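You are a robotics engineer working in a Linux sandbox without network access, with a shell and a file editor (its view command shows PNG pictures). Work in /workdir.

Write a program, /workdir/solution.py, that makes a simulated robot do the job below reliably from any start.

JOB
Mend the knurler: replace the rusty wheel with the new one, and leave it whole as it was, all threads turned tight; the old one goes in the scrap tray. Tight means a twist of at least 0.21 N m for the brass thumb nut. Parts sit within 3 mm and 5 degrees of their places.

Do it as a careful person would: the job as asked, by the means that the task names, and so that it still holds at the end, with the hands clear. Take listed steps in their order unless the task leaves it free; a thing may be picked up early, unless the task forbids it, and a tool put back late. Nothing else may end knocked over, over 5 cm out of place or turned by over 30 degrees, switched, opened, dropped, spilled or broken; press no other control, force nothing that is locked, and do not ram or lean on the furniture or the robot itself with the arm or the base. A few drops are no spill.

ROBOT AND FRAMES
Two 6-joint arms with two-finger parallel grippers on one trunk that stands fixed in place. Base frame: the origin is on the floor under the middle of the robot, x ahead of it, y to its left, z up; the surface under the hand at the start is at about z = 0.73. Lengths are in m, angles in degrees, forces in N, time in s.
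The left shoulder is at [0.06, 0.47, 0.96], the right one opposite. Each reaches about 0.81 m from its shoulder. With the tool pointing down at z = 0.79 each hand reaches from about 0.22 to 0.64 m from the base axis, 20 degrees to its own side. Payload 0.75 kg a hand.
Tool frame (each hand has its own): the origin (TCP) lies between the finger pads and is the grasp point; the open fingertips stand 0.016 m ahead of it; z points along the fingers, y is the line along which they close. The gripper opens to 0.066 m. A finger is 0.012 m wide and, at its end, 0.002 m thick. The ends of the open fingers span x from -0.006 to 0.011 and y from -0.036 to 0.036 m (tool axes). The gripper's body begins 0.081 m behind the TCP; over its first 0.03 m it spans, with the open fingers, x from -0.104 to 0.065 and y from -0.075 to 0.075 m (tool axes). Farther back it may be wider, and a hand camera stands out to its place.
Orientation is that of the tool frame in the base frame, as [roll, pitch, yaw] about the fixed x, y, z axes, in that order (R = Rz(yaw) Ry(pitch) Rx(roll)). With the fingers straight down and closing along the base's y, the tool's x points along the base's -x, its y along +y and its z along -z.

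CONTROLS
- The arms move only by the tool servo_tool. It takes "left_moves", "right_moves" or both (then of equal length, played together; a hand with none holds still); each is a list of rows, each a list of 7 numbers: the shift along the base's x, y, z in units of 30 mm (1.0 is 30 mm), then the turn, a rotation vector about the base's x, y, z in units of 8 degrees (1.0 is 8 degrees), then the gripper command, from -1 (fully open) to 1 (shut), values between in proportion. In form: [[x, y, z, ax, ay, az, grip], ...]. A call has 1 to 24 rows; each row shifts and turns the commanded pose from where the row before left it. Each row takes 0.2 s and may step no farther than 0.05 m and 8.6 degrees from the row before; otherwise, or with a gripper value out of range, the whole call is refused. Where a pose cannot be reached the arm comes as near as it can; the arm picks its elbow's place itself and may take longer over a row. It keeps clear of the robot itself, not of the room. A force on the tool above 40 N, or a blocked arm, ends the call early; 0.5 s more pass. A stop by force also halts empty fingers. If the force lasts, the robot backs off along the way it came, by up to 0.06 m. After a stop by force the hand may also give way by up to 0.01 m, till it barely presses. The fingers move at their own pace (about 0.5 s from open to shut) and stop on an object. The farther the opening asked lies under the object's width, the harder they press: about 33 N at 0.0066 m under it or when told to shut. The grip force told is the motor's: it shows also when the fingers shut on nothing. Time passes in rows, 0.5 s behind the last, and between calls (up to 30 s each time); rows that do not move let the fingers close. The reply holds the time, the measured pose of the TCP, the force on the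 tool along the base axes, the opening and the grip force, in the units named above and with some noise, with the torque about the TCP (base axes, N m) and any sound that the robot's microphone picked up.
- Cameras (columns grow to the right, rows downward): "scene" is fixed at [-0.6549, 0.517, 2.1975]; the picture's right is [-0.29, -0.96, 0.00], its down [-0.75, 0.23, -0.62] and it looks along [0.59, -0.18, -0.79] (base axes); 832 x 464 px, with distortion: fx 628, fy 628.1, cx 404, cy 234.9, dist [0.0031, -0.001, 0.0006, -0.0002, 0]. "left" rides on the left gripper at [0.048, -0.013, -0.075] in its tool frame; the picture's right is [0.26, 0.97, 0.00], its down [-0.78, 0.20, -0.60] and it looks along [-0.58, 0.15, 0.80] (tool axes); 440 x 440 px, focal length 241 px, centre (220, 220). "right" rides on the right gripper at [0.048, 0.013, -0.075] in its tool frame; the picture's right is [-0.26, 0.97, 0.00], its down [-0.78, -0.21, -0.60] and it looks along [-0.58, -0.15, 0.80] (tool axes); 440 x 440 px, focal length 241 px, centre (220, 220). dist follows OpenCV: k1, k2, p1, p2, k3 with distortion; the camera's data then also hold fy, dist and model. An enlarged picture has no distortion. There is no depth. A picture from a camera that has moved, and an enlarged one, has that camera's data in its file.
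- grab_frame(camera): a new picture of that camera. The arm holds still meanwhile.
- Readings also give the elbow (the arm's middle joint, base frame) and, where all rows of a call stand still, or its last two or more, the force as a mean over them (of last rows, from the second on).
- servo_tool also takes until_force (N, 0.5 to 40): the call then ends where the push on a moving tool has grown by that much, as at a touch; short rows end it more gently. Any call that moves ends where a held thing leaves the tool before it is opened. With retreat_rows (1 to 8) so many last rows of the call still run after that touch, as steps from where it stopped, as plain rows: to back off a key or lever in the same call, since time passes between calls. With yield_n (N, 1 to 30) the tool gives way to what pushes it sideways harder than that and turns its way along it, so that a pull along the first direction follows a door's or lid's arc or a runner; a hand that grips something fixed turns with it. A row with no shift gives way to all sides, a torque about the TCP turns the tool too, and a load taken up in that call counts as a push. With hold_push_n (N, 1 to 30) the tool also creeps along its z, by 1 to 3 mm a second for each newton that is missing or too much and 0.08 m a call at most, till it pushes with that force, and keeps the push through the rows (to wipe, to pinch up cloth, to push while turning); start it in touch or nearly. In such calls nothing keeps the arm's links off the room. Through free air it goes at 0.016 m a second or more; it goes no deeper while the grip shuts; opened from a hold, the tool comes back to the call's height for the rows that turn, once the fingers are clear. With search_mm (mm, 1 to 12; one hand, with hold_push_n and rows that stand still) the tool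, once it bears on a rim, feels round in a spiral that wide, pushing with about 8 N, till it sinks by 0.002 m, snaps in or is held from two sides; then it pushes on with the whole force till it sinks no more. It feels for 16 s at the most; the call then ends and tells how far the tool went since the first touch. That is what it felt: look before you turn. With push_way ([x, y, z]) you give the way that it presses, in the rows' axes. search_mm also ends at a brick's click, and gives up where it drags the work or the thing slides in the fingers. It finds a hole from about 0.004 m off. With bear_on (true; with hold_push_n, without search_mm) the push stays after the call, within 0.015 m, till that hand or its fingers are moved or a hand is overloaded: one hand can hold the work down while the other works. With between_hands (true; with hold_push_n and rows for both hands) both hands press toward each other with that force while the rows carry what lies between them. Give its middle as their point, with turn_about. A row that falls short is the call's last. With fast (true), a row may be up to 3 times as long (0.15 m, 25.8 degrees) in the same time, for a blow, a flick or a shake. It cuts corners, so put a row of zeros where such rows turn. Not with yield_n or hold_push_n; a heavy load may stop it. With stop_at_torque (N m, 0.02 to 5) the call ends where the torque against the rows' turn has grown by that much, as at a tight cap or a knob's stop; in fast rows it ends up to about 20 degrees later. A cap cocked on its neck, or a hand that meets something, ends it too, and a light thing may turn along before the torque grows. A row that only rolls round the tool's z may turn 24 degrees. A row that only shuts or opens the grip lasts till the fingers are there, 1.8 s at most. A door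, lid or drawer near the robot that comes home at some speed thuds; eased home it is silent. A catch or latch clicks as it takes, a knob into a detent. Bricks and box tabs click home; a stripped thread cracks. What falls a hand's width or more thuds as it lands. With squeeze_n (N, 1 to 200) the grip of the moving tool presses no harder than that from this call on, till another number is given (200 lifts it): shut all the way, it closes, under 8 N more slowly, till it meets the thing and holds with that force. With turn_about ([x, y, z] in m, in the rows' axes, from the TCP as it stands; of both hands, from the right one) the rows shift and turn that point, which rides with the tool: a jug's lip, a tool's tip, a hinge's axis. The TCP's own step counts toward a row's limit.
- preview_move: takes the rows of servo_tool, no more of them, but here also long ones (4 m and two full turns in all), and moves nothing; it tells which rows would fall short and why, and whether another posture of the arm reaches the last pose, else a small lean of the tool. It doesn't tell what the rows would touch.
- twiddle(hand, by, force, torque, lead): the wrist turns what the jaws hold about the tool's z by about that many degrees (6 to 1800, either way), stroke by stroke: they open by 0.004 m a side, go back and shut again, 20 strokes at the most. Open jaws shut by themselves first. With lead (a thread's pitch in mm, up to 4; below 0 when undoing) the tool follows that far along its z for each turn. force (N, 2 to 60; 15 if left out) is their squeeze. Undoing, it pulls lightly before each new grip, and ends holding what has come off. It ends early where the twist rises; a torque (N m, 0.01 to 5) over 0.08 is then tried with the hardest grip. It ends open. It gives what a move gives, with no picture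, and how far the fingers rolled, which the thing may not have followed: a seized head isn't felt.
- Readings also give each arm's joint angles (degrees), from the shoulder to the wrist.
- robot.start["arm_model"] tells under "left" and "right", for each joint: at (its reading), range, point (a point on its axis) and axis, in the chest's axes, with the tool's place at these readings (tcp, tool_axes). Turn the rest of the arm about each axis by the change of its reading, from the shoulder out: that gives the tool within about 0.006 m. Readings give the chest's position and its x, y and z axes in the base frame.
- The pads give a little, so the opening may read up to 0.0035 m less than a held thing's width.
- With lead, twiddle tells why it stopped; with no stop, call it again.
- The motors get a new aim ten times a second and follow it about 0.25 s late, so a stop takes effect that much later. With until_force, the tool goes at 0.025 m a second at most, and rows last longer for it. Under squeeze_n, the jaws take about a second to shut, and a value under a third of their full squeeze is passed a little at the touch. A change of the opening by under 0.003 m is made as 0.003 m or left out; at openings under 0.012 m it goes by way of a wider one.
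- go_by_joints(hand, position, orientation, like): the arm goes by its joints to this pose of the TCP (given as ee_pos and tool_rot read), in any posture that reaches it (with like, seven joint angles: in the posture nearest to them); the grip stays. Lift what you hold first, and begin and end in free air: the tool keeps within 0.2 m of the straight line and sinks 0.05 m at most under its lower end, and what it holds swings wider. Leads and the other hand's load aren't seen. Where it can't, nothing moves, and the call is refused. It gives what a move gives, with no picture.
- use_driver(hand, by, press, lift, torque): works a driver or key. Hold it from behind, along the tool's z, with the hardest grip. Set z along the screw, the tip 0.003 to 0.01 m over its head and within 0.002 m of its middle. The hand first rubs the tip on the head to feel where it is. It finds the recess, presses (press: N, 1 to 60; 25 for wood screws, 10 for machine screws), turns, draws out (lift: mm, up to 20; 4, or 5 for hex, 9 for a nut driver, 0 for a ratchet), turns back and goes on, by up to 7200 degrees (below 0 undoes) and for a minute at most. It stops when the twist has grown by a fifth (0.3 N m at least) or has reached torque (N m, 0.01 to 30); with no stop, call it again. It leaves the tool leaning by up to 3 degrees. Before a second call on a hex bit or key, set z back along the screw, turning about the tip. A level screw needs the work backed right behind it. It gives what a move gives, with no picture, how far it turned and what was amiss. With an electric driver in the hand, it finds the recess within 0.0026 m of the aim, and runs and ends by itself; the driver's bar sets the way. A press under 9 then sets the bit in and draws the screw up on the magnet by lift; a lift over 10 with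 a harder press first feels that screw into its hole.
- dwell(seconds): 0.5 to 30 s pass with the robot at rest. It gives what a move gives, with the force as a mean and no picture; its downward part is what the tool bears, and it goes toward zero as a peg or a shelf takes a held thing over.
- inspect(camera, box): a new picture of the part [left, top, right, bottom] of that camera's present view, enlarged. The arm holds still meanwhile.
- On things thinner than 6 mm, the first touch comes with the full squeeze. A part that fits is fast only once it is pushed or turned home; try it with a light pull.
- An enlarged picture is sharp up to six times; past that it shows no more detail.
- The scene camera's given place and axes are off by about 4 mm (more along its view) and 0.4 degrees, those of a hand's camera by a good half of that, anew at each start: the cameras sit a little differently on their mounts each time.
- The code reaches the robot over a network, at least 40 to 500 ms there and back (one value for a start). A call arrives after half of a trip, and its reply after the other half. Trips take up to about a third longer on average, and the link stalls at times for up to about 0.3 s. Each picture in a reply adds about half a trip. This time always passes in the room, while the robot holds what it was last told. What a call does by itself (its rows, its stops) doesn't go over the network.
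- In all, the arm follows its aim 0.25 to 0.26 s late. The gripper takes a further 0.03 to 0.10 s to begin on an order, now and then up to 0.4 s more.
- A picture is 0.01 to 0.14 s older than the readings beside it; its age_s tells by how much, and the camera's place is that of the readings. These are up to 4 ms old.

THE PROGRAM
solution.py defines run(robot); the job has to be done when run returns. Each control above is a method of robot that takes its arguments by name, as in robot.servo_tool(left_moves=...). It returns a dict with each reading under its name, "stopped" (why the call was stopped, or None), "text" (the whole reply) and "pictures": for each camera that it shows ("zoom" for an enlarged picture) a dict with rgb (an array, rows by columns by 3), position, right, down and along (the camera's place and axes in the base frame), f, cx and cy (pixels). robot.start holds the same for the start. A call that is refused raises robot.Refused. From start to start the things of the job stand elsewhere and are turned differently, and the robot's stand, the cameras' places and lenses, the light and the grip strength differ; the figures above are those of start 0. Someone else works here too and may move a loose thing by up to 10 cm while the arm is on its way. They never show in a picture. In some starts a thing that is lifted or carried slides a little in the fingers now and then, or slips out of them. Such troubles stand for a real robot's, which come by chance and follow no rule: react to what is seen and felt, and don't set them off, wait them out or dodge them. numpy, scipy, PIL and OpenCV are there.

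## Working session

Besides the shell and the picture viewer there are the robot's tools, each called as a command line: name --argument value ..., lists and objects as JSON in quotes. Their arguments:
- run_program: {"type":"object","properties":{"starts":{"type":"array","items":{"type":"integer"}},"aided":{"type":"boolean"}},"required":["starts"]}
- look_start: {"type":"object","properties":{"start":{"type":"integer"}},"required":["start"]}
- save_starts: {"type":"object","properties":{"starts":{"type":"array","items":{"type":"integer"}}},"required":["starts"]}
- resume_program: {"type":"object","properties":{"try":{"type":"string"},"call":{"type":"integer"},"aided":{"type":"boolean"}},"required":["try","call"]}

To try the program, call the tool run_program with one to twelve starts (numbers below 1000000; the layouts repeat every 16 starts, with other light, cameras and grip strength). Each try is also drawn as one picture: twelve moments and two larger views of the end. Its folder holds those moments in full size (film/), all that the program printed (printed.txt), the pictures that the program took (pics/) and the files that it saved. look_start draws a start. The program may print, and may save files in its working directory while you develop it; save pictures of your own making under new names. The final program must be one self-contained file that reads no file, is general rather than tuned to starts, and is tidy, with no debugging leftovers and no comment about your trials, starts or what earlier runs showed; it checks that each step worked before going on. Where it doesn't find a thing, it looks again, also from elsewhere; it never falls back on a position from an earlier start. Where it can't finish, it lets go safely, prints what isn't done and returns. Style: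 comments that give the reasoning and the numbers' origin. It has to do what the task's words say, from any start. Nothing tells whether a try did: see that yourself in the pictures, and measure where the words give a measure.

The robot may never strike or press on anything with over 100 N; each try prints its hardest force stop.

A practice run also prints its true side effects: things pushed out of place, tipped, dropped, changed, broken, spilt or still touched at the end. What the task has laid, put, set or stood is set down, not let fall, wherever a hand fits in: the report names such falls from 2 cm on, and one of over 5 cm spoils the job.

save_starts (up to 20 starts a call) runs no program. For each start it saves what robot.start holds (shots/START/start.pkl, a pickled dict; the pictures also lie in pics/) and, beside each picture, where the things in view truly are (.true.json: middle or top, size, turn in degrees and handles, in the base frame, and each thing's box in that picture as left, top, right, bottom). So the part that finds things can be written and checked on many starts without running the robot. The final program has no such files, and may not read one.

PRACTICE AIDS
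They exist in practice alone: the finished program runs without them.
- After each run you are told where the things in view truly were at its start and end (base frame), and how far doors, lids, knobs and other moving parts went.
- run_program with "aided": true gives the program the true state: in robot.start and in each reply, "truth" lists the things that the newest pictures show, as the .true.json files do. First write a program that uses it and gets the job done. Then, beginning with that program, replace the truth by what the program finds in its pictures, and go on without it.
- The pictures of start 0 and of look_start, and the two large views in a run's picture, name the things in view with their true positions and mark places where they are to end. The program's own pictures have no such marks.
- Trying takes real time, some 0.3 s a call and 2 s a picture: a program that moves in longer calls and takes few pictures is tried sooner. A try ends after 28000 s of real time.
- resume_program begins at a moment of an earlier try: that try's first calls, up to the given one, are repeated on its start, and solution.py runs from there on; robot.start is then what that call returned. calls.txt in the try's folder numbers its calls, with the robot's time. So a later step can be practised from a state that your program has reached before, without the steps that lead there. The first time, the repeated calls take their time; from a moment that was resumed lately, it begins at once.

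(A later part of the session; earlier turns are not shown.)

```bash
cd /workdir && sed -n 1,330p src/p7_job.py
```

```text
# ---------------------------------------------------------------- the job

class Job:
    def __init__(self, robot):
        link = Link(robot)
        self.hands = [Hand(link, side) for side in ("left", "right")]
        self.hand = self.hands[0]
        self.bench = Bench()
        self.planner = Planner(self.bench, self.hands)

    # -- getting about

    def come_up(self, hand, **options):
        if hand.pose[2, 3] < TRAVEL - 8 * MM:
            hand.go(at_travel(hand.pose), **options)
        hand.regain_aim()

    def travel(self, hand, goal, **options):
        """Up, across at a height that clears everything on the table, and down."""
        miss = hand.off(goal)
        if norm(miss[:2]) > 15 * MM or norm(miss[3:]) > 20 * DEG:
            self.come_up(hand)
            if goal[2, 3] < TRAVEL - 8 * MM:
                hand.go(at_travel(goal), **options)
        hand.go(goal, **options)

    def use(self, hand):
        """Only one hand at a time fits over the work."""
        if hand is not self.hand and norm(self.hand.off(self.hand.home)[:3]) > 30 * MM:
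            self.travel(self.hand, self.hand.home, pace=45 * MM)
        self.hand = hand

    # -- looking

    def overview(self, point, yaw, hand=None, away=0.31):
        """A whole picture from high over this point, or None if the hand cannot get there."""
        hand = hand or self.planner.nearest_hand(point)
        pose = self.planner.vantage(hand, point, yaw, away)
        if pose is None:
            return None
        self.use(hand)
        self.travel(hand, pose, pace=45 * MM)
        if not hand.calibrated:
            hand.balance()
            hand.calibrate()
        return hand.look()

    def ahead(self):
        """The yaw that looks across the knurler, away from the robot."""
        return wrapped(yaw_of(self.bench.frame) + np.pi / 2, np.pi)

    def survey(self):
        """Find the knurler, the new wheel, the tray and the bare table."""
        bench = self.bench
        for x, y in ((0.42, 0.1), (0.42, -0.12), (0.34, 0.28), (0.34, -0.28), (0.32, 0.0), (0.54, 0.1), (0.54, -0.1)):
            view = self.overview(np.array([x, y, TABLE]), 0)
            if view and bench.discover(view):
                break
        else:
            raise Trouble("the knurler was not found")
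        views = [view]
        ends = [carry(bench.frame, [x, 0, 0]) for x in (-0.11, 0.11)]
        for end in sorted(ends, key=lambda end: self.planner.nearest_hand(end) is not self.hand):
            view = self.overview(end, self.ahead())
            if view and bench.fix(view, rough=True):
                views.append(view)
                for thing in (bench.new, bench.tray):
                    if thing.place is None:
                        bench.find(view, thing)
        bench.anchor(views)
        for thing in (bench.new, bench.tray):
            if thing.place is None:
                self.search(thing)
            note('found', thing.name, thing.pose[:3, 3] / MM, yaw_of(thing.pose) / DEG)
        for view in views:
            bench.chart(view)

    def search(self, thing, bases=(0.0,)):
        """Seek a thing from several sides, first where it was last."""
        bench = self.bench
        middle = bench.frame[:3, 3] if thing.place is None else np.r_[thing.pose[:2, 3], TABLE]
        carrier = self.hand if any(other.hand for other in bench.things) else None
        shifts = (0, 0), (0.07, 0), (-0.1, 0), (0, 0.14), (0, -0.14), (-0.1, 0.2), (-0.1, -0.2)
        sights = [(carry(level(middle, self.ahead()), [*shift, 0]), self.ahead()) for shift in shifts]
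        # What has rolled up to the deck shows best to a camera that looks back.
        sights += [(np.array([Deck.body.half[0] + 0.06, middle[1] + y, TABLE]), np.pi) for y in (0, 0.2, -0.2)]
        for point, yaw in sights:
            view = self.overview(point, yaw, carrier)
            if view:
                bench.fix(view, rough=True)
                if view.hand.fixed and (thing.place is not None and bench.check(view.hand, thing, thing.pose)
                                        or bench.find(view, thing, bases)):
                    bench.chart(view)
                    return
        raise Trouble(f"{thing.name} was not found")

    def introduce(self, hand):
        """Measure a hand's error from well above the knurler."""
        for away, aside in ((0.22, 0), (0.3, 30 * DEG), (0.3, -30 * DEG)):
            view = self.overview(self.bench.frame[:3, 3], self.ahead() + aside, hand, away)
            if view and self.bench.fix(view, rough=True):
                return
        raise Trouble(f"the {hand.side} hand's camera did not make out the knurler")

    def take_bearings(self, hand, goal, **options):
        """The hand's error changes with its posture, so measure it near the goal: from the spot
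        round about where the fingers and their load hide least of the knurler."""
        bench = self.bench

        def worth(pose):
            load = [(thing.shape, pose @ thing.place) for thing in bench.things if thing.hand]
            edges = visible_edges(hand.would_see(pose), bench.knurler(), bench.frame, load)
            seen = sum(np.sqrt(edge.weight * len(points)) for edge, points, _, _ in edges)
            return seen - norm(gap(pose, goal)[:2]) / (8 * MM) - 100 * (hand.to_spare(pose) < 4 * MM)

        shifts = [pose_of([x * MM, y * MM, 0]) for x in (-35, 0, 35) for y in (-35, 0, 35)]
        pose = max((at_travel(goal @ shift) for shift in shifts), key=worth)
        self.use(hand)
        for _ in range(2):
            self.travel(hand, pose, **options)
            view = hand.look(bench.corners())
            if bench.fix(view) or bench.fix(view, rough=True):
                return
            self.introduce(hand)
        raise Trouble("the knurler could not be made out from near")

    # -- taking and laying

    def holds(self, hand, thing):
        """The pads give, so the opening may read 3.5 mm less than the thing is wide."""
        return -3.5 * MM < hand.width - thing.shape.width < 2.5 * MM

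    def on_pegs(self, thing):
        return thing.seat is not None and norm(gap(thing.pose, self.bench.seat_of(thing))[:2]) < 4 * MM

    def pick(self, thing, leg):
        hand, shape, take = leg.hand, thing.shape, leg.take
        opening = shape.width + OPENING
        if self.on_pegs(thing):
            self.take_bearings(hand, take @ inverse(leg.grasp), width=opening)
        else:
            self.use(hand)
            # Someone may be moving it just now, so it has to be seen twice in the same place.
            for _ in range(4):
                self.travel(hand, raised(take @ inverse(leg.grasp), shape.height + 20 * MM), width=opening)
                expected = thing.pose
                if not self.bench.check(hand, thing, expected) or thing.shape is not shape:
                    raise Setback(f"{thing.name} no longer lies as it did")
                # It is taken about its middle as if it lay level, which keeps the fingertips off the table.
                half, moved = UP * shape.height / 2, gap(thing.pose, expected)
                take = level(carry(thing.pose, half) - half, yaw_of(take) + moved[5] * (not shape.body.round))
                if norm(moved[:2]) < 12 * MM:
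                    break
        goal = take @ inverse(leg.grasp)
        self.travel(hand, raised(goal, 7 * MM))
        askew = (5 if shape.body.round else 1) * DEG
        hand.settle(goal, leg.grasp[:3, 3], 1.2 * MM, min(0.65 * shape.low, 2.5 * MM), askew)
        hand.set_width(0)
        if not self.holds(hand, thing):
            note('grip', thing.name, hand.side, hand.width)
            raise Setback(f"the fingers missed {thing.name}")
        thing.held(hand, squared(inverse(hand.pose) @ thing.pose, leg.grasp))
        note('grip', thing.name, hand.side, hand.width, mmdeg(gap(thing.place, leg.grasp)), hand.reading('grasp_force'))
        hand.go(at_travel(hand.pose), pace=10 * MM)
        note('lifted', hand.width, mmdeg(hand.off(at_travel(goal))), hand.reading('wrist_force'))
        if not self.holds(hand, thing):
            raise Setback(f"{thing.name} did not come along")
        if norm(gap(thing.place, leg.grasp)[3:]) > 8 * DEG:
            raise Setback(f"{thing.name} sits askew in the fingers")

    def press(self, thing, force, depth=0.0, **options):
        thing.hand.press(force, depth, **options)
        if not self.holds(thing.hand, thing):
            raise Setback(f"{thing.name} has left the fingers")

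    def let_go(self, thing, pose):
        hand = self.hand
        thing.rests(pose)
        hand.set_width(thing.shape.width + OPENING)
        self.come_up(hand, pace=15 * MM)

    def set_down(self, thing, place):
        """Away from the knurler a hand may be 10 mm off in height, so the thing is lowered by touch."""
        hand = thing.hand
        self.bench.check_held(thing)
        goal = place @ inverse(thing.place)
        if hand.to_spare(goal) < 1 * MM:
            raise Setback(f"the place for {thing.name} is out of reach")
        self.travel(hand, raised(goal, 18 * MM))
        self.press(thing, 4, 28 * MM)
        miss = gap(thing.pose, place)
        note('down', thing.name, mmdeg(miss))
        if miss[2] > 15 * MM:
            raise Setback(f"something is under {thing.name}")
        self.let_go(thing, nudged(place, miss * [1, 1, 0, 0, 0, 1]))

    def park(self, thing, place):
        hand, bench = thing.hand, self.bench
        self.travel(hand, at_travel(place @ inverse(thing.place)))
        bench.chart(hand.look())
        if self.planner.room_at(thing, place[None, :3, 3], yaw_of(place))[0] < 6 * MM:
            raise Setback("the spot is no longer free")
        self.set_down(thing, place)

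    def scrap(self, thing, place):
        hand, tray = thing.hand, self.bench.tray
        self.travel(hand, at_travel(place @ inverse(thing.place)))
        expected = tray.pose
        if not self.bench.check(hand, tray, expected):
            self.search(tray)
        if norm(gap(tray.pose, expected)[:2]) > 15 * MM:
            raise Setback("the tray has been moved")
        self.set_down(thing, nudged(place, gap(tray.pose, expected) * [1, 1, 0, 0, 0, 1]))

    def line_up(self, thing, place):
        """Bring the part over its pegs and lower it 4 mm past their tops."""
        hand, shape = thing.hand, thing.shape
        entry = raised(place, shape.entry - thing.seat[2])
        self.take_bearings(hand, entry @ inverse(thing.place))
        self.bench.check_held(thing)
        goal, point = entry @ inverse(thing.place), thing.place[:3, 3]
        self.travel(hand, raised(goal, 12 * MM))
        # If enough of the knurler shows from here, this is the better measure. The arm may sway as a
        # picture is taken, so one that moves the part by much is checked by another.
        for _ in range(3):
            before = thing.pose
            self.bench.fix(hand.look(self.bench.corners()))
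            note('close', mmdeg(gap(thing.pose, before)))
            if norm(gap(thing.pose, before)[:2]) < 1.5 * MM:
                break
        # The last step may stray by more than the 1.5 mm that the holes' chamfers take up.
        for _ in range(4):
            hand.settle(raised(goal, 3 * MM), point, 0.6 * MM, 1.5 * MM, (5 if shape.body.round else 0.4) * DEG, 8)
            note('lined', 'T', mmdeg(gap(thing.pose, entry)))
            if norm(gap(thing.pose, entry)[:2]) > 3 * MM:
                raise Setback(f"{thing.name} could not be lined up")
            hand.creep(raised(goal, -4 * MM), point)
            miss = gap(thing.pose, entry)
            note('peck', mmdeg(miss), hand.reading('wrist_force'))
            if norm(miss[:2]) < 1.5 * MM or miss[2] < -2 * MM:
                break

    def mount(self, thing, place):
        """Slip a wheel or the bridge over its pegs. Where it lands on them or sticks half way, the
        hand feels round for the holes."""
        self.line_up(thing, place)
        self.press(thing, 12, gap(thing.pose, place)[2])
        for searches in range(4):
            miss = gap(thing.pose, place)
            note('sink', mmdeg(miss))
            if norm(miss[:2]) > 7 * MM or miss[2] > 3 * MM and searches == 3:
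                raise Setback(f"{thing.name} did not go down its pegs")
            if miss[2] <= 3 * MM:
                break
            self.press(thing, 12, search_mm=5)
        self.let_go(thing, place)
        self.confirm(thing)

    def confirm(self, thing):
        """See that the part sits in its place, well within the 3 mm and 5 degrees that are allowed."""
        bench, hand = self.bench, self.hand
        seat = bench.seat_of(thing)
        for yaw, away in ((yaw_of(hand.pose) + np.pi, 0.08), (self.ahead(), 0.14)):
            view = self.overview(seat[:3, 3] + UP * thing.shape.height, yaw, hand, away)
            if (view and bench.fix(view) and bench.check(hand, thing, seat, spread(1, 3, 2, 2))
                    and norm(gap(thing.pose, seat)[:3]) < 2.5 * MM and tilt_of(thing.pose) < 4 * DEG):
                return thing.rests(seat, seated=True)
        raise Setback(f"{thing.name} does not sit in its place")

    def bring(self, thing, places, lay, steepest=24 * DEG):
        """Take the thing to one of the places and lay it there. Where no one hand reaches both ends
        without leaning more than this, it is first put where both hands reach."""
        planner, moved = self.planner, False
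        for _ in range(5):
            leg = planner.leg(thing, places, steepest) or (planner.leg(thing, places) if moved else None)
            halfway = None if leg else planner.stopover(thing, places)
            leg = halfway or leg or planner.leg(thing, places)
            if leg is None:
                break
            note('leg', thing.name, leg.hand.side, leg.cost, 'lean', tilt_of(leg.grasp @ pointing((0, 0, 0), 0)) / DEG, not halfway, 'take', None if leg.take is None else yaw_of(leg.take) / DEG, 'put', carry(inverse(self.bench.frame), leg.put[:3, 3]) / MM, yaw_of(leg.put) / DEG)
            if not leg.hand.fixed:
                self.introduce(leg.hand)
                continue
            if thing.hand is None:
                self.pick(thing, leg)
            if not halfway:
                return lay(thing, leg.put)
            self.park(thing, leg.put)
            moved = True
        raise Trouble(f"there is no way to move {thing.name}")

    def spots_for(self, thing):
        return self.planner.spots(thing, [thing.hand or self.planner.nearest_hand(thing.pose[:3, 3])])

    def set_aside(self, thing):
        self.bring(thing, self.spots_for(thing), self.park, np.inf)

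    def throw_out(self, thing):
        """If it has slipped into the tray, too near a wall for the fingers, it may stay there."""
        tray = self.bench.tray.pose
        places = [raised(tray, TABLE + Tray.floor - tray[2, 3])]
        inside = distance(Tray.body, carry(inverse(tray) @ thing.pose, UP * thing.shape.height / 2)) < 0
        if thing.hand or not inside or self.planner.leg(thing, places):
            self.bring(thing, places, self.scrap)

    def put_in(self, thing):
        """A thing that is still held from a failed attempt may have shifted, so it is taken afresh. At
        a lean of over 9 degrees it would hide most of the knurler from the camera."""
        if thing.hand:
            self.set_aside(thing)
        self.bring(thing, [self.bench.seat_of(thing)], self.mount, 9 * DEG)

    def lay_flat(self, bridge):
        """A bridge on its edge has most likely rolled a quarter turn off the knurler. It is stood on a
        free spot and pushed back over with shut fingers; it topples once its top has gone 10 mm."""
        back = np.sign(carry(inverse(bridge.pose), self.bench.frame[:3, 3])[1])

        def topple(bridge, place):
            hand, grasp = bridge.hand, bridge.place
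            self.park(bridge, place)
            before, behind, flat = (bridge.pose @ pose_of([0, back * y * MM, 0]) for y in (-26, 12, 21))
            self.travel(hand, before @ inverse(grasp), width=0)
            hand.go(behind @ inverse(grasp), pace=5 * MM)
            bridge.shape = bridge.forms[0]
            bridge.rests(flat)
            self.come_up(hand)

        spots = self.spots_for(bridge)
```

```bash
cd /workdir && sed -n 330,560p src/p7_job.py
```

```text
        spots = self.spots_for(bridge)
        roomy = [spot for spot in spots if self.planner.room_at(bridge, spot[None, :3, 3], yaw_of(spot)) > 32 * MM]
        self.bring(bridge, roomy or spots, topple, np.inf)

    # -- the thumb nuts

    def go_to_stud(self, nut, height):
        """Go round the nut, which is this high over its seat. Gives the hand, its pose for the seated
        nut in the middle of a stroke, and half a stroke."""
        hand = self.planner.nearest_hand(nut.pose[:3, 3])
        if not hand.fixed:
            self.introduce(hand)
        hand, middle, lean = self.planner.at_stud(nut)
        self.take_bearings(hand, middle, width=nut.shape.width + OPENING)
        self.travel(hand, raised(middle, height + 3 * MM))
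        nut.rests(raised(self.bench.seat_of(nut), height))
        return hand, middle, half_stroke(lean)

    def grip_nut(self, nut, hand, middle, start):
        """Open, roll the wrist to start, and shut round the nut again."""
        hand.roll(start - hand.rolled, width=nut.shape.width + OPENING)
        hand.settle(turned(middle, -start), (0, 0, 0), 1.5 * MM, 2.3 * MM, np.pi)
        note('regrip', mmdeg(hand.off(turned(middle, -start))))
        hand.set_width(0)
        if not self.holds(hand, nut):
            raise Setback("the fingers missed a thumb nut")

    def unscrew(self, nut):
        """Turn till a light pull finds the nut free. It is tried after each stroke that may have ended
        the thread, since a free nut could fall off its stud if the fingers opened for another."""
        seat = self.bench.seat_of(nut)
        fast_till = THREAD - PITCH / 4 if nut.seated else 0
        risen = np.clip(gap(nut.pose, seat)[2], 0, THREAD)
        hand, middle, half = self.go_to_stud(nut, risen)
        while risen < 2.5 * THREAD:
            nut.rests(raised(seat, min(risen, THREAD)))
            self.grip_nut(nut, hand, raised(middle, min(risen, THREAD)), -half)
            grasp = squared(inverse(hand.pose) @ nut.pose, grasp_of(nut.shape, 0))
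            hand.roll(2 * half)
            note('stroke', hand.width, hand.rolled / DEG)
            risen += PITCH * half / np.pi
            if risen > fast_till and hand.gives() and self.holds(hand, nut):
                return nut.held(hand, grasp)
        raise Trouble("a thumb nut does not come off")

    def hand_over(self, nut, _place):
        """Pass an upturned nut to the other hand, fingertips to fingertips, which turns it over."""
        giver, upright = nut.hand, nut.forms[0]
        taker, = (hand for hand in self.hands if hand is not giver)
        grasp = pose_of([PAD_OFF, 0, 0]) @ grasp_of(upright, 0)
        self.travel(giver, giver.home)
        taker.set_width(nut.shape.width + 2 * OPENING)
        try:
            taker.go_by_joints(taker.meeting @ pose_of([0, 0, -0.11]))
            giver.go_by_joints(giver.meeting @ grasp_of(nut.shape, 0) @ inverse(nut.place))
            # Neither hand's error is known in this posture, and both add up to some centimetres. So the
            # taker goes by what it sees of the nut: it stops less and less short, and seeks less widely.
            seen = pose_of(carry(nut.pose, UP * upright.height), (taker.pose @ grasp)[:3, :3])
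            for short, wide in [(50, 70), (20, 30)] + [(0, 14)] * 5:
                guess, doubt = inverse(taker.pose) @ seen, spread(wide, wide, 0.5, 0.5)
                found = self.bench.in_tool(taker, OfferedNut(), guess, doubt, wide * MM)
                note('meet', short, found.share, found.count, mmdeg(gap(found.pose, inverse(taker.pose) @ seen)), 'miss', mmdeg(gap(found.pose, grasp)), 'sig', mmdeg(found.sigma))
                if found.share < 0.3 or not self.holds(giver, nut):
                    raise Setback("the hands did not find each other")
                if abs(gap(found.pose, grasp)[:3]).max() < 2.5 * MM:
                    break
                seen = taker.pose @ found.pose
                taker.go(seen @ inverse(grasp) @ pose_of([0, 0, -short * MM]), pace=8 * MM)
            taker.set_width(0)
            note('passed', taker.width, giver.width)
            if not self.holds(taker, nut):
                taker.set_width(nut.shape.width + 2 * OPENING)
                raise Setback("the other hand missed a thumb nut")
            nut.shape, self.hand = upright, taker
            nut.held(taker, found.pose)
            giver.set_width(nut.shape.width + OPENING)
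        finally:
            for hand in (giver, taker):
                hand.go(hand.pose @ pose_of([0, 0, -50 * MM]), pace=10 * MM)
            for hand in (giver, taker):
                hand.go_by_joints(hand.home)

    def turn_over(self, nut):
        for hand in self.hands:
            if not hand.fixed:
                self.introduce(hand)
        spots = self.planner.spots(nut, self.hands)
        self.bring(nut, spots, self.hand_over, 9 * DEG)
        self.bring(nut, spots, self.park)

    def start_nut(self, nut, place):
        """Press the nut lightly on its stud and turn it, and see that a light pull finds it fast."""
        hand = nut.hand
        self.line_up(nut, place)
        hand.roll(max(-half_stroke(tilt_of(hand.pose @ pointing((0, 0, 0), 0))), -STROKE - hand.rolled))
        note('started', mmdeg(gap(nut.pose, place)), hand.reading('wrist_force'))
        if hand.gives():
            raise Setback("a thumb nut did not catch its thread")
        self.let_go(nut, raised(self.bench.seat_of(nut), THREAD))

    def tighten(self, nut):
        """Run the nut down till the twist rises or the thread is used up, then pull it tight."""
        hand, middle, half = self.go_to_stud(nut, THREAD)
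        left = THREAD / PITCH
        while left > -3:
            left -= half / np.pi
            self.grip_nut(nut, hand, raised(middle, max(left * PITCH, 0)), half)
            # A stop takes 0.25 s, so the last turn and a half go slowly.
            met = hand.roll(-2 * half, turning=(22 if left > 1.5 else 8) * DEG, stop_at_torque=0.12)
            note('stroke', met, left, hand.width, hand.rolled / DEG)
            if (met or left < -0.5) and self.wring(nut, hand, middle):
                return self.let_go(nut, self.bench.seat_of(nut))
        raise Setback("a thumb nut does not get tight")

    def wring(self, nut, hand, middle):
        """Tells whether a slow turn meets a twist well over what is asked. The stop counts from the
        call's start, so a new grip first unloads the wrist. The twist grows by 0.018 N m a degree;
        fingers of usual strength slip at 0.4 N m, and for weaker ones there is a second, lower aim."""
        note('met', hand.rolled / DEG)
        for torque in (TIGHT + 0.09, TIGHT + 0.02):
            self.grip_nut(nut, hand, middle, 18 * DEG)
            if hand.roll(-34 * DEG, turning=1.5 * DEG, stop_at_torque=torque):
                note('wrung', torque, hand.rolled / DEG - 18)
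                return True
        return False

    # -- the whole job

    def persist(self, step, thing):
        """Do a step; after a setback, sort things out and begin it anew."""
        for attempt in range(8):
            try:
                if attempt:
                    self.recover(thing)
                return step(thing)
            except Setback as setback:
                print(f"Trying again: {setback}")
                note('SETBACK', setback)
        raise Trouble(f"too much went wrong with {thing.name}")

    def recover(self, thing):
        """Come up, and if the thing is not in the hand, find where and how it lies."""
        hand = self.hand
        if thing.hand is None or not self.holds(hand, thing):
            # What has left the fingers is first sought straight below, on its seat or on the table.
            fall = thing.pose[2, 3] - TABLE - thing.seat[2] * self.on_pegs(thing) if thing.hand else 0
            thing.rests(raised(thing.pose, -fall))
            hand.set_width(thing.shape.width + OPENING)
        self.come_up(hand)
        if thing.hand is None:
            self.search(thing, (0.0, 14 * MM, thing.seat[2]))
        if isinstance(thing.shape, BridgeOnEdge):
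            self.lay_flat(thing)

    def take_off(self, nut):
        if nut.hand is None and self.on_pegs(nut):
            self.unscrew(nut)
        self.set_aside(nut)

    def screw_on(self, nut):
        """A nut that is found on its stud after a setback may sit askew, so it comes off first."""
        if nut.hand is None and self.on_pegs(nut):
            self.unscrew(nut)
        if nut.hand:
            self.set_aside(nut)
        if nut.shape is not nut.forms[0]:
            self.turn_over(nut)
        self.bring(nut, [self.bench.seat_of(nut)], self.start_nut, 9 * DEG)
        self.tighten(nut)
        self.confirm(nut)

    def prepare(self):
        bench = self.bench
        for hand in self.hands:
            hand.go_by_joints(hand.home)
        self.survey()
        self.planner.berth = next(iter(self.spots_for(bench.bridge)), None)
        bench.nuts.sort(key=lambda nut: self.planner.nearest_hand(nut.pose[:3, 3]) is not self.hand)

    def mend(self):
        """Work through the steps; self.to_do keeps those that are left."""
        bench = self.bench
        self.to_do = [
            ("find the parts", self.prepare),
            ("take off the first thumb nut", lambda: self.persist(self.take_off, bench.nuts[0])),
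            ("take off the second thumb nut", lambda: self.persist(self.take_off, bench.nuts[1])),
            ("lift off the bridge", lambda: self.persist(self.set_aside, bench.bridge)),
            ("lay the rusty wheel in the tray", lambda: self.persist(self.throw_out, bench.old)),
            ("put in the new wheel", lambda: self.persist(self.put_in, bench.new)),
            ("put back the bridge", lambda: self.persist(self.put_in, bench.bridge)),
            ("screw on the first thumb nut", lambda: self.persist(self.screw_on, bench.nuts[0])),
            ("screw on the second thumb nut", lambda: self.persist(self.screw_on, bench.nuts[1])),
        ]
        while self.to_do:
            self.to_do[0][1]()
            del self.to_do[0]

    def withdraw(self):
        """Lay down whatever is held, and take the hand away."""
        hand = self.hand
        for thing in self.bench.things:
            if thing.hand is not None and self.holds(hand, thing):
                try:
                    self.set_aside(thing)
                except (Setback, Trouble):
                    with suppress(Setback):
                        hand.rise(TABLE - thing.pose[2, 3] - 3 * MM, pace=6 * MM, until_force=12)
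        hand.set_width(hand.width + OPENING)
        self.travel(hand, hand.home)


def run(robot):
    job = Job(robot)
    try:
        job.mend()
    except Exception as trouble:  # Whatever it is, the hands still have to let go safely.
        note('GAVE UP', trouble, _tb.format_exc())
        print(f"Stopped: {trouble}. Not done: {', '.join(name for name, _ in job.to_do)}.")
    with suppress(Setback, robot.Refused):
        job.withdraw()
```

```bash
cd /workdir && cat src/p5_bench.py src/p6_plan.py
```

```text
# ---------------------------------------------------------------- what is where

# The part of the table that the hands can reach, in cells.
CELL = 2 * MM
GRID = np.stack(np.meshgrid(np.arange(0.1, 0.8, CELL), np.arange(-0.6, 0.6, CELL), TABLE, indexing="ij"), -1)[:, :, 0]
# A part that leans by more than this stands on its edge, or topples.
STEEPEST = 44 * DEG


def cells_of(points):
    index = np.clip(np.round((points - GRID[0, 0])[..., :2] / CELL), 0, np.array(GRID.shape[:2]) - 1).astype(int)
    return index[..., 0], index[..., 1]


def depth_in(region):
    """How deep each cell lies inside the region."""
    return cv2.distanceTransform(region.astype(np.uint8), cv2.DIST_L2, 5) * CELL


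def likely_places(view, shape, base):
    """Level poses, base over the table, where a patch of the shape's colour and outline shows."""
    pixels = view.pixels(GRID + UP * (base + shape.height))
    suits = (shape.looks(against_wood(view, pixels)) * view.shows(pixels)).astype(np.float32)
    span = np.arange(-45, 46) * CELL
    patch = np.stack(np.meshgrid(span, span, shape.height / 2, indexing="ij"), -1)[:, :, 0]
    yaws, scores = [0.0] if shape.body.round else np.arange(-90, 90, 6) * DEG, []
    for yaw in yaws:
        outside = distance(shape.body, patch @ turn(UP * yaw))
        face, border = outside < -2 * MM, abs(outside - 6 * MM) < 3 * MM
        scores.append(cv2.filter2D(suits, -1, face / face.sum() - border / border.sum()))
    scores, best = np.max(scores, 0), np.argmax(scores, 0)
    for _ in range(3):
        cell = np.unravel_index(scores.argmax(), scores.shape)
        if scores[cell] < 0.3:
            return
        yield level(GRID[cell] + UP * base, yaws[best[cell]])
        scores[norm(GRID - GRID[cell], axis=-1) < 2 * shape.body.half[0]] = 0


class Bench:
    """The knurler, the things round it and the bare table between them."""

    def __init__(self):
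        self.nuts = [Thing("a thumb nut", [Nut(), UpturnedNut()], (x, 0, NUT_SEAT)) for x in STUDS]
        self.bridge = Thing("the bridge", [Bridge(), BridgeOnEdge()], UP * BRIDGE_SEAT)
        self.old = Thing("the rusty wheel", [RustyWheel()], UP * WHEEL_SEAT)
        self.new = Thing("the new wheel", [Wheel()], UP * WHEEL_SEAT)
        self.tray = Thing("the scrap tray", [Tray()])
        self.things = [*self.nuts, self.bridge, self.old, self.new, self.tray]
        self.frame = None
        # Per cell: 1 bare wood, -1 something else, 0 not seen.
        self.ground = np.zeros(GRID.shape[:2], np.int8)
        self.bare = self.clutter = np.zeros(GRID.shape[:2])

    def seat_of(self, thing):
        return self.frame @ pose_of(thing.seat)

    def knurler(self, but=None):
        return Knurler((thing.shape, thing.seat) for thing in self.things if thing.seated and thing is not but)

    def loose(self, but=None):
        return [(thing.shape, thing.pose) for thing in self.things
                if thing.place is not None and not thing.seated and thing is not but]

    def all_but(self, thing=None):
        return [(self.knurler(thing), self.frame), (Deck(), np.eye(4)), *self.loose(thing)]

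    def corners(self):
        return carry(self.frame, rim_of(box(0.1, 0.045, 0, 0.08)))

    # -- the knurler as the yardstick

    def discover(self, view):
        """Find the knurler by its bridge. The leaflet shows it too, but those edges do not fit."""
        for place in likely_places(view, self.bridge.shape, BRIDGE_SEAT):
            self.frame = raised(place, -BRIDGE_SEAT)
            for thing in (*self.nuts, self.bridge, self.old):
                thing.rests(self.seat_of(thing), seated=True)
            if self.fix(view, rough=True):
                self.anchor([view])
                return True
        return False

    def fix(self, view, rough=False):
        """The knurler is fixed and level, so where it seems to be tells the hand's error. Puts the
        view and its hand right, and tells whether that worked. A rough fix allows for the 2 to 6
        degrees by which a hand is off before its first one."""
        shape, blockers = self.knurler(), self.loose()
        tool = (view.pose @ inverse(view.hand.camera))[:3, 3]
        if rough:
            starts = [slide(view, shape, turned(self.frame, yaw * DEG), 45 * MM, blockers) for yaw in (-6, 0, 6)]
            doubt, reach = spread(20, 8, 4, 6), 7 * MM
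        else:
            starts = [self.frame, slide(view, shape, self.frame, 15 * MM, blockers)]
            doubt, reach = spread(4, 1.5, 0.5, 0.5), 4 * MM
        found = max((fit([view], shape, self.frame, doubt, start, tool, blockers, reach) for start in starts),
                    key=lambda found: found.count)
        good = found.share > 0.33 and found.count > 50 and found.sigma[:3].max() < 3 * MM
        if good:
            view.pose = self.frame @ inverse(found.pose) @ view.pose
            view.hand.learn(view)
        note('fix', view.hand.side, rough, good, found.share, found.count, 'err', mmdeg(view.hand.error), 'sig', mmdeg(found.sigma))
        return good

    def anchor(self, views):
        """Shift and turn the knurler's frame so that the hands' errors in these views are least."""
        true = [view.pose @ inverse(view.hand.camera) for view in views]
        read = [view.read for view in views]
        here, there = (np.array([complex(*pose[:2, 3]) for pose in poses]) for poses in (true, read))
        yaws = np.array([gap(*pair)[5] for pair in zip(read, true)])
        # Readings are off by about 3 mm and 3 degrees: that weighs the places against the yaws.
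        yaw = np.angle((there - there.mean()) @ np.conj(here - here.mean()) / (3 * MM) ** 2
                       + np.exp(1j * yaws).sum() / (3 * DEG) ** 2)
        shift = there.mean() - here.mean() * np.exp(1j * yaw)
        change = level([shift.real, shift.imag, 0], yaw)
        self.frame = change @ self.frame
        for thing in self.things:
            if thing.place is not None:
                thing.place = change @ thing.place
        for view in views:
            view.pose = change @ view.pose
            view.hand.learn(view)
        note('anchor', self.frame[:2, 3] / MM, yaw_of(self.frame) / DEG, [mmdeg(view.hand.error) for view in views])

    # -- the things

    def twins_of(self, thing):
        """The outlines of the things that could be mistaken for it, with room for a hand's error."""
        return [carry(other.pose, rim_of(widened(other.shape.body, 6 * MM))) for other in self.things
                if other is not thing and other.place is not None and other.shape.body is thing.shape.body]

    def close_up(self, hand, shape, pose, margin):
        return hand.look(carry(pose, rim_of(widened(shape.body, margin))))

    def check(self, hand, thing, guess, doubt=spread(8, 4, 0.7, 6)):
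        """Look closely whether the thing lies about at the guess, and if so note just where and how."""
        view = self.close_up(hand, thing.shape, guess, 15 * MM).without(self.twins_of(thing))
        top, blockers = carry(guess, UP * thing.shape.height), self.all_but(thing)

        def best(starts, sigma):
            fits = []
            for shape, start in product(thing.forms, starts):
                slid = slide(view, shape, start, 15 * MM, blockers)
                fits.append((fit([view], shape, start, sigma, slid, top, blockers, 3 * MM), shape))
            return max(fits, key=lambda pair: pair[0].share - pair[1].sure - (tilt_of(pair[0].pose) > STEEPEST))

        found, shape = best([guess], doubt)
        # The leaflet shows the parts, too. So amid clutter one has to fit as it does in plain view, and lie level.
        doubtful = thing is not self.tray and self.clutter[cells_of(top)] > 15 * MM
        # Elsewhere a part that has fallen may lean on something, if that fits clearly better.
        if found.share < 0.75 and thing is not self.tray and thing.place is not None and not doubtful:
            changes = [np.r_[deeper * MM * unit(top - view.pose[:3, 3]), 0, 0, 0] for deeper in (-20, 0, 20, 40)]
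            changes += [np.r_[0, 0, 0, turn(UP * way * DEG) @ [STEEPEST / 2, 0, 0]] for way in range(0, 360, 60)]
            tipped, form = best([nudged(guess, change, top) for change in changes], spread(8, 8, 15, 10))
            if tipped.share > max(form.sure + 0.15, found.share + 0.2) and tilt_of(tipped.pose) < STEEPEST:
                found, shape = tipped, form
        note('check', thing.name, type(shape).__name__, found.share, found.count, mmdeg(gap(found.pose, guess)), 'sig', mmdeg(found.sigma))
        good = found.share > max(shape.sure, 0.7 * doubtful) and found.count > 30
        if good:
            thing.shape = shape
            thing.rests(found.pose)
        return good

    def find(self, view, thing, bases=(0.0,)):
        """Seek the thing in the view that a hand has just taken, lying at one of these heights."""
        outlines = {shape.height: shape for shape in reversed(thing.forms)}.values()
        for base, shape in product(bases, outlines):
            for place in likely_places(view.without(self.twins_of(thing)), shape, base):
                # Of a long thing's two like ends, keep the one that was nearer.
                about = thing.place is not None and abs(gap(place, thing.pose)[5]) > np.pi / 2
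                if self.check(view.hand, thing, turned(place, np.pi * about)):
                    return True
        return False

    def in_tool(self, hand, shape, guess, doubt, margin):
        """Fit a shape that lies before the fingers, in the tool's frame: the hand's error has no part in that."""
        view = self.close_up(hand, shape, hand.pose @ guess, margin).placed(hand.camera)
        return fit([view], shape, guess, doubt, slide(view, shape, guess, margin), carry(guess, UP * 12 * MM),
                   reach=min(margin / 3, 4 * MM))

    def check_held(self, thing):
        """Measure how the thing lies in the fingers: it can slide along the pads and swivel between them."""
        doubt = np.r_[np.array([3, 0.4, 2]) * MM, np.array([0.5, 3, 0.5]) * DEG]
        found = self.in_tool(thing.hand, thing.shape, thing.place, doubt, 6 * MM)
        note('held', thing.name, found.share, found.count, mmdeg(gap(found.pose, thing.place)), 'sig', mmdeg(found.sigma), 'at', found.pose[:3, 3] / MM)
        if found.share > 0.3:
            thing.held(thing.hand, found.pose)

    # -- the room between them

    def chart(self, view):
        """Note which cells the view shows as bare wood."""
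        solids = [(solid, self.frame) for solid in self.knurler().solids]
        solids += [(shape.body, pose) for shape, pose in self.loose()]
        view = view.without(carry(pose, rim_of(solid._replace(half=solid.half + 3 * MM))) for solid, pose in solids)
        pixels = view.pixels(GRID)
        seen = against_wood(view, pixels)
        # Shade may darken the wood a good deal; cardboard has its colour but is lighter.
        wood = (abs(seen.red) < 0.1) & (abs(seen.blue) < 0.11) & (seen.light > -1) & (seen.light < 0.45)
        wood = cv2.medianBlur(wood.astype(np.uint8), 5)
        shown = view.shows(pixels) & (norm(GRID - view.pose[:3, 3], axis=-1) < 0.6)
        self.ground[shown] = np.where(wood, 1, -1)[shown]
        self.bare = depth_in(self.ground == 1)
        # An unseen cell is taken to be like the nearest seen one.
        cluttered = depth_in(self.ground != -1) < depth_in(self.ground != 1)
        self.clutter = depth_in(cluttered) - depth_in(~cluttered)

    def gaps(self, points, but=None):
        """For each known solid, how near each set of points comes to it."""
        return np.min([distance(solid, carry(inverse(pose), points)) for shape, pose in self.all_but(but)
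                       for solid in shape.solids], -1)

    def gap_to_clutter(self, points):
        """Whatever else stands there is taken to rise from its foot as the leaflet does, at 54 degrees."""
        return ((points[..., 2] - TABLE) * np.cos(54 * DEG) - self.clutter[cells_of(points)] * np.sin(54 * DEG)).min(-1)


# ---------------------------------------------------------------- which hand, and how

# The tool's height between places: what it holds then passes 20 mm over the thumb nuts.
TRAVEL = TABLE + 0.12
# The tool leans outward where it could not reach upright; past 40 degrees its camera would touch the table.
LEANS = np.array([0, 3, 6, 9, 12, 16, 20, 24, 30, 35, 40]) * DEG
# The fingers open 7 mm a side round a part.
OPENING = 14 * MM
# The wrist rolls 170 degrees either way.
STROKE = 160 * DEG

# The thing's pose in the tool, and its poses (turned as is handiest) where it is taken and put.
Leg = namedtuple("Leg", "cost hand grasp take put")


def grasp_of(shape, lean):
    """The shape's pose in the tool's frame. The pads' last 12 mm hold it."""
    height = shape.low + 6 * MM * np.cos(lean) + 4 * MM * np.sin(lean)
    return inverse(pointing([shape.aside, 0, height], 0, lean) @ pose_of([-shape.pad, 0, 6 * MM - FINGERTIP]))


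def squared(actual, grasp):
    """A thing's pose in the tool once the fingers have shut on it: they centre it and square it to themselves."""
    across, axis = grasp[:3, 1], unit(actual[:3, 2] * [1, 0, 1])
    return pose_of(actual[:3, 3] * [1, 0, 1], np.column_stack([np.cross(across, axis), across, axis]))


def half_stroke(lean):
    """A leaning wrist rolls askew to the nut, which the pads take up only over a short stroke."""
    return STROKE if lean < 4.5 * DEG else 60 * DEG


def at_travel(pose):
    return raised(pose, TRAVEL - pose[2, 3])


def least_spare(hand, pose):
    """There is none where the tool nearly lines up with the forearm, since the wrist would flip over."""
    return min(hand.to_spare(pose), hand.to_spare(at_travel(pose))) if hand.bend(pose) > 20 * DEG else 0.0


class Planner:
    def __init__(self, bench, hands):
        self.bench, self.hands = bench, hands
        # The spot that is kept free for the bridge, which needs the most room.
        self.berth = None

    def stances(self, thing, place, grasp, hands):
        """The thing's poses at this place that are all the same to it, and what each costs each hand."""
        yaws = np.arange(0, 360, 15) * DEG if thing.shape.body.round else [yaw_of(place)]
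        poses = [level(place[:3, 3], yaw) for yaw in yaws]
        tools = [pose @ inverse(grasp) for pose in poses]
        outline = Gripper(thing.shape.width + OPENING).outline()
        points = np.array([carry(tool, outline) for tool in tools])
        gaps = self.bench.gaps(points, thing)
        # 12 mm of room is ample. Known solids rule a stance out; guessed clutter only counts against it.
        tight = np.clip(12 * MM - np.vstack([gaps, self.bench.gap_to_clutter(points)]), 0, 30 * MM)
        cramped = ((tight / (4 * MM)) ** 2).sum(0) + np.where(gaps.min(0) < -1 * MM, np.inf, 0)
        # A thing that leans is best taken by the two sides that are equally high.
        askew = np.array([abs(tool[:3, 1] @ place[:3, 2]) for tool in tools]) / (5 * DEG)
        costs = []
        for hand in hands:
            spare = np.array([least_spare(hand, tool) for tool in tools])
            roll = np.array([abs(wrapped(yaw_of(tool) + np.pi - hand.outward(tool[:3, 3]))) for tool in tools])
            # Once the thing is held there is no better choice left, so less reach in hand will do.
            able = (spare > (8 if thing.hand is None else 3) * MM) & (roll < 160 * DEG)
            # The nearer the arm is to straight, the less finely it moves.
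            stretched = np.exp(-spare / (40 * MM)) + 3 * np.exp(-spare / (12 * MM))
            costs.append(np.where(able, cramped + askew + stretched + 0.3 * roll, np.inf))
        return poses, costs

    def leg(self, thing, places, steepest=np.inf):
        """The best way for one hand, leaning no more than this, to take the thing to one of the places, or None."""
        shape, best = thing.shape, Leg(np.inf, None, None, None, None)
        if thing.hand is not None:
            hands, grasps = [thing.hand], [(0.0, thing.place)]
        else:
            ends = [0.0] if shape.body.round else [0.0, np.pi]
            hands = self.hands
            grasps = [(lean, turned(grasp_of(shape, lean), end)) for lean in LEANS[LEANS <= steepest] for end in ends]
        for lean, grasp in grasps:
            takes, taking = self.stances(thing, thing.pose, grasp, hands) if thing.hand is None else ([None], [[0.0]])
            for place in places:
                puts, putting = self.stances(thing, place, grasp, hands)
                for hand, take, put in zip(hands, taking, putting):
                    cost = lean / (4 * DEG) + min(take) + min(put)
                    if cost < best.cost:
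                        best = Leg(cost, hand, grasp, takes[np.argmin(take)], puts[np.argmin(put)])
            if best.cost < lean / (4 * DEG):
                break
        return best if best.hand is not None else None

    def room_at(self, thing, middles, yaw):
        """How much bare table there is round the thing if it lies at each of these points."""
        feet = np.vstack([rim_of(thing.shape.body)[:16], np.zeros(3)]) @ turn(UP * yaw).T + middles[:, None]
        room = np.minimum(self.bench.bare[cells_of(feet)].min(1), self.bench.gaps(feet, thing).min(0))
        if self.berth is not None and thing is not self.bench.bridge:
            room = np.minimum(room, distance(Bridge.body, carry(inverse(self.berth), feet)).min(1))
        return room

    def spots(self, thing, hands):
        """A few places on the bare table: roomy, near the thing's seat, and within reach of all these hands."""
        bench = self.bench
        middles = GRID[::5, ::5][bench.bare[::5, ::5] > 20 * MM]
        worth = -0.1 * norm((middles - bench.seat_of(thing)[:3, 3])[:, :2], axis=1)
        # Within 100 mm of the deck the gripper's body would be in the way.
        worth -= np.maximum(100 * MM - distance(Deck.body, middles), 0)
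        for hand in hands:
            worth -= np.maximum(20 * MM - hand.to_spare(pointing(UP * (TRAVEL - TABLE), 0), middles), 0)
        yaws = [0.0] if thing.shape.body.round else yaw_of(bench.frame) + np.arange(-90, 91, 30) * DEG
        rooms = np.array([self.room_at(thing, middles, yaw) for yaw in yaws]).reshape(len(yaws), -1)
        worth = np.where(rooms > 12 * MM, worth + np.minimum(rooms, 35 * MM), -np.inf)
        places = []
        while len(places) < 6 and np.isfinite(worth).any():
            way, spot = np.unravel_index(worth.argmax(), worth.shape)
            places.append(level(middles[spot], yaws[way]))
            worth[:, norm(middles - middles[spot], axis=1) < 25 * MM] = -np.inf
        return places

    def stopover(self, thing, places):
        """The first of the best two legs to one of the places by way of a spot on the table, or None."""
        legs, parked = [], copy.copy(thing)
        for spot in self.spots(thing, self.hands):
            parked.rests(spot)
            first, second = self.leg(thing, [spot]), self.leg(parked, places)
            if first and second:
                legs.append(first._replace(cost=first.cost + second.cost))
        return min(legs, key=lambda leg: leg.cost, default=None)

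    def nearest_hand(self, point):
        return max(self.hands, key=lambda hand: hand.to_spare(pointing(point, 0)))

    def at_stud(self, nut):
        """The hand, and its pose in the middle of a stroke, for turning this nut on its seat."""
        seat = self.bench.seat_of(nut)[:3, 3]
        hand = self.nearest_hand(seat)
        for lean in LEANS:
            pose = level(seat, hand.outward(seat)) @ inverse(grasp_of(nut.shape, lean))
            if least_spare(hand, pose) > (8 if lean else 15) * MM:
                return hand, pose, lean
        raise Trouble("a thumb nut is out of reach")

    def vantage(self, hand, point, yaw, away):
        """A pose from which the point shows clear of the fingers, 15 degrees ahead of the camera."""
        back = pose_of([np.tan(15 * DEG) * (away + 75 * MM) - 48 * MM, 0, -away])
        poses = [pointing(point, yaw, lean * DEG) @ back for lean in range(0, 16, 5)]
        poses += [pointing(point, hand.outward(point), lean * DEG) @ back for lean in range(10, 46, 5)]
        return next((pose for pose in poses if hand.to_spare(pose) > 20 * MM), None)
```

```bash
cd /workdir && cat src/p3_shapes.py && cat build.sh final.sh mid.sh
```

```text
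# ---------------------------------------------------------------- the things

TABLE = 0.73
# The sizes were measured in enlarged pictures. The knurler's frame has its origin on the table
# under the axle, x along the bridge and z up; a thing's frame lies in the middle of its underside.
STUDS = (-58 * MM, 58 * MM)
STUD_TOP, AXLE_TOP = 67.5 * MM, 63 * MM
WHEEL_SEAT, BRIDGE_SEAT, NUT_SEAT = 28 * MM, 51 * MM, 61 * MM
# The studs are M8, and stand 6 mm deep in a nut.
PITCH, THREAD = 1.25 * MM, 6 * MM
TIGHT = 0.21
FINGERTIP = 16 * MM
# The fingers' middle lies this far along the tool's x from the wrist's axis (seen by rolling the wrist).
PAD_OFF = 3.4 * MM


class Shape:
    """A shape has solids and edges(eye). One that is sought also has body (its outline), looks(tone),
    which tells how well a colour suits its top, and sure (the share of its edges that has to fit).
    A part has width (between the fingers), low (the fingertips' height over its underside), pad (its
    middle along the tool's x), aside (how far from its middle it is held) and entry (the height at
    which it meets its pegs)."""
    solids, true_to, sure, aside = (), 0.1 * MM, 0.4, 0.0


def sides_of(half):
    """A rectangle's four sides, as their two ends and the way out."""
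    corners = np.array([[1, -1, 0], [1, 1, 0], [-1, 1, 0], [-1, -1, 0]]) * [*half[:2], 0]
    for start, end in zip(corners, np.roll(corners, -1, 0)):
        yield start, end, unit(start + end)


class Nut(Shape):
    # It is held on the wrist's axis, so that rolling the wrist turns it in place.
    height, width, low, pad, entry = 16 * MM, 29 * MM, 6 * MM, 0.0, STUD_TOP
    rim = height
    body = cylinder(15 * MM, 0, height)
    solids = [body]

    def edges(self, eye):
        # The hole's chamfer, from 4.2 to 4.95 mm, may look as light as the face or as dark as the bore.
        return [ring_edge("bright", UP * self.rim, 13.97 * MM), ring_edge("dark", UP * self.height, 4.6 * MM, 0.25)]

    def looks(self, tone):
        # Its face mirrors the lamps, or else shows as dull brass.
        return over(-tone.red, 0.07) * np.maximum(over(tone.light, 0.45, 0.08), over(-tone.blue, -0.02))


class UpturnedNut(Nut):
    """A nut that has landed on its face, with its collar up."""
    rim, low = 10 * MM, 2 * MM
    solids = [cylinder(15 * MM, 0, rim), cylinder(8.6 * MM, 0, Nut.height)]


class OfferedNut(Nut):
    """A nut that is held out sideways mirrors no lamp, so it is known by its outline alone."""
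    solids, true_to = (), 0.25 * MM

    def edges(self, eye):
        # On the camera's side the outline is the rear edge of the 10 mm rim, elsewhere its front edge.
        ring = ring_edge("brass", UP * (self.rim - 0.7 * MM), 14.8 * MM)
        return [ring._replace(points=ring.points - np.outer(ring.out @ eye > 15 * MM, 8.6 * MM * UP))]


class Bridge(Shape):
    # The wheel's rim stands out 1 mm under it, so the fingertips must not reach past its underside.
    height, width, low, pad, entry = 10 * MM, 32 * MM, 2 * MM, PAD_OFF, STUD_TOP
    body = box(75 * MM, 16 * MM, 0, height)
    solids = [body]

    def edges(self, eye):
        top = UP * self.height
        edges = [ring_edge("any", top, 5.2 * MM)] + [ring_edge("any", top + [x, 0, 0], 4.4 * MM) for x in STUDS]
        for start, end, out in sides_of(self.body.half):
            side_shows = (eye - start) @ out / eye[2]
            if side_shows < 0:
                edges.append(line_edge("yellow", start + top, end + top, out))
            elif side_shows > 0.1:
                edges.append(line_edge("yellow top", start + top, end + top, out))
                edges.append(line_edge("yellow", start, end, out, 0.5))
        return edges

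    def looks(self, tone):
        return over(-tone.blue, 0.2) * over(-abs(tone.red), -0.17) * over(tone.light, 0)


class BridgeOnEdge(Bridge):
    """A bridge that has landed on its long side. Should it stand against the knurler, the fingers
    still find room above the base and between the wheel and a post; its near end is then under the camera."""
    height, width, low, aside = 32 * MM, 10 * MM, 19 * MM, -33 * MM
    body = box(75 * MM, 5 * MM, 0, height)
    solids, sure = [body], 0.65

    def edges(self, eye):
        """Its foot lies in deep shade, so only its light top is used, with as many points on an end as on a side."""
        top = UP * self.height
        return [line_edge("yellow top", start + top, end + top, out, step=norm(end - start) / 36)
                for start, end, out in sides_of(self.body.half)]


class Wheel(Shape):
    # The pads sink between its teeth, so it reads 1.5 mm narrower than it is.
    height, width, low, pad, entry = 22 * MM, 46.5 * MM, 5 * MM, PAD_OFF, AXLE_TOP
    body = cylinder(24 * MM, 0, height)
    solids = [body]

    def edges(self, eye):
        # The face mirrors the room, so it may be lighter or darker than its chamfers.
        return [ring_edge("any", UP * self.height, radius * MM) for radius in (21.25, 5.9)]

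    def looks(self, tone):
        return over(tone.light, 0.3, 0.08) * over(tone.blue, 0.07)


class RustyWheel(Wheel):
    def looks(self, tone):
        return over(-tone.light, 0.2, 0.08) * over(tone.red, 0.0)


class Tray(Shape):
    height, floor, true_to, sure = 30 * MM, 4 * MM, 0.6 * MM, 0.33
    body = box(50 * MM, 60 * MM, 0, height)
    solids = [box(*np.array(wall) * MM) for side in (-1, 1)
              for wall in ((2.5, 60, 0, 30, side * 47.5, 0), (50, 2.5, 0, 30, 0, side * 57.5))]

    def edges(self, eye):
        """Its rim is a light bead, 2.4 mm wide, over shaded walls; the corners are rounded."""
        edges = []
        for start, end, out in sides_of(self.body.half - 0.8 * MM):
            ends = np.array([start, end]) + np.outer([12 * MM, -12 * MM], unit(end - start)) + UP * 29.5 * MM
            outside_shows = (eye - start) @ out / eye[2]
            if outside_shows < 0.05:
                edges.append(line_edge("red", *ends, out, step=2.5 * MM))
            if outside_shows < -0.1:
                edges.append(line_edge("bright", *(ends - 2.4 * MM * out), -out, step=2.5 * MM))
            if outside_shows > 0.1:
                edges.append(line_edge("bright", *ends, out, step=2.5 * MM))
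        return edges

    def looks(self, tone):
        return over(tone.red, 0.2)


class Knurler(Shape):
    """The fixed base with its pegs, together with the parts that are known to sit on it."""
    fixed = ([box(95 * MM, 40 * MM, 0, 13.5 * MM), cylinder(12 * MM, 0, WHEEL_SEAT), cylinder(5 * MM, 0, AXLE_TOP)]
             + [cylinder(radius * MM, 0, top, x) for x in STUDS for radius, top in ((10, BRIDGE_SEAT), (4, STUD_TOP))])

    def __init__(self, seated=()):
        self.seated = list(seated)
        self.solids = self.fixed + [shape.body._replace(middle=shape.body.middle + seat) for shape, seat in self.seated]

    def edges(self, eye):
        edges = [ring_edge("any", UP * AXLE_TOP, 3.58 * MM)]
        edges += [ring_edge("any", [x, 0, STUD_TOP], 3 * MM) for x in STUDS]
        edges += [ring_edge("washer", np.array([x, y, 15.3]) * MM, 6.36 * MM) for x in (-83, 83) for y in (-28, 28)]
        # The base's rim is rounded by 2 mm; where its dark side shows, the outline is not used.
        for start, end, out in sides_of(np.array([93, 38]) * MM):
            start, end = start + UP * 12 * MM, end + UP * 12 * MM
            if (eye - start) @ out < 0:
                graze = unit(np.cross(end - start, eye - start))
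                graze *= 2 * MM * np.sign(graze @ out)
                edges.append(line_edge("green", start + graze, end + graze, out, 0.3, 2.5 * MM))
        for shape, seat in self.seated:
            if not isinstance(shape, RustyWheel):
                edges += [edge._replace(points=edge.points + seat) for edge in shape.edges(eye - seat)]
        return edges


class Deck(Shape):
    """The robot's own deck in the base frame, measured with a hand's camera. It overhangs the table,
    but the arm keeps out from under it."""
    body = box(0.18, 0.6, TABLE, 0.84)
    solids = [body]


class Gripper(Shape):
    """The gripper in the tool's frame; its fingers were measured in enlarged pictures."""

    def __init__(self, width):
        self.width = width

    def both(self, points):
        points = np.array(points) * MM + [PAD_OFF, self.width / 2, 0]
        return [points * [1, side, 1] for side in (-1, 1)]

    def edges(self, eye):
        ends = self.both([[3.9, 0, 16], [-3.9, 0, 16], [-5.3, 0.15, 14.5], [-12.7, 2.2, -6],
                          [5.1, 3.3, 14.5], [9.8, 11.1, -6]])
        outs = np.array([[0, -1, 0], [-1, -1, 0], [1, 1, 0]])
        return [line_edge("dark", *points[2 * k:2 * k + 2], outs[k] * [1, side, 1], step=0.6 * MM)
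                for side, points in zip((-1, 1), ends) for k in range(3)]

    def blades(self):
        """Points on the two tapered blades, from the tips to the knuckles."""
        tip = [[x, y, 16.7] for x in (-5.5, 0, 5.5) for y in (-0.5, 3.5)]
        root = [[x, y, -46] for x in (-28, -3, 21) for y in (-0.5, 29)]
        return self.both(np.linspace(tip, root, 8).reshape(-1, 3))

    def hulls(self):
        """Convex pieces that hold what the camera sees of the fingers."""
        return self.blades() + self.both([[x, y, z] for x in (-20, 20) for y in (0, 34) for z in (-42, -62)])

    def outline(self):
        """The points that could meet something: blades, camera housing and body."""
        housing = box(17 * MM, 30 * MM, -85 * MM, -51 * MM, 48 * MM)
        body = np.array([[x, y, -81] for x in range(-105, 66, 17) for y in (-75, 0, 75)]) * MM
        return np.vstack([*self.blades(), rim_of(housing)[16:], body])


class Thing:
    """A part or the tray, and where it is: in a hand, on its seat in the knurler, or loose. Of its
    forms the first is the right way up, and shape is the present one."""

    def __init__(self, name, forms, seat=None):
        self.name, self.forms, self.shape = name, forms, forms[0]
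        self.seat = None if seat is None else np.array(seat, float)
        self.seated, self.hand, self.place = False, None, None

    @property
    def pose(self):
        return self.place if self.hand is None else self.hand.pose @ self.place

    def rests(self, pose, seated=False):
        self.seated, self.hand, self.place = seated, None, pose

    def held(self, hand, pose_in_tool):
        self.seated, self.hand, self.place = False, hand, pose_in_tool
#!/bin/bash
# [INJ=1] build.sh [run calls] : sources + logging, optionally resuming
cd /workdir; cat ${SRC:-src}/p[0-7]_*.py dev/logwrap.py > solution.py
[ -n "$INJ" ] && cat dev/inject.py >> solution.py
[ -n "$1" ] && sed -i "s/^_RESUME=None/_RESUME=('$1',$2)/" solution.py
python3 -c "import solution"
#!/bin/bash
# final.sh : the sources without the logging lines
cd /workdir; cat src/p[0-7]_*.py | grep -v "^ *note(" > ${1:-solution.py}; python3 -m py_compile ${1:-solution.py}
#!/bin/bash
# mid.sh run-with-log 'dict(...)' : build for resuming another try of the same start
cd /workdir; cat src/p[0-7]_*.py dev/logwrap.py dev/mid.py > solution.py
[ -n "$INJ" ] && cat dev/inject.py >> solution.py
sed -i "s/^_RESUME=None/_RESUME=('$1',80)/; s/^_MID=None/_MID=$2/" solution.py; python3 -c "import solution"
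```

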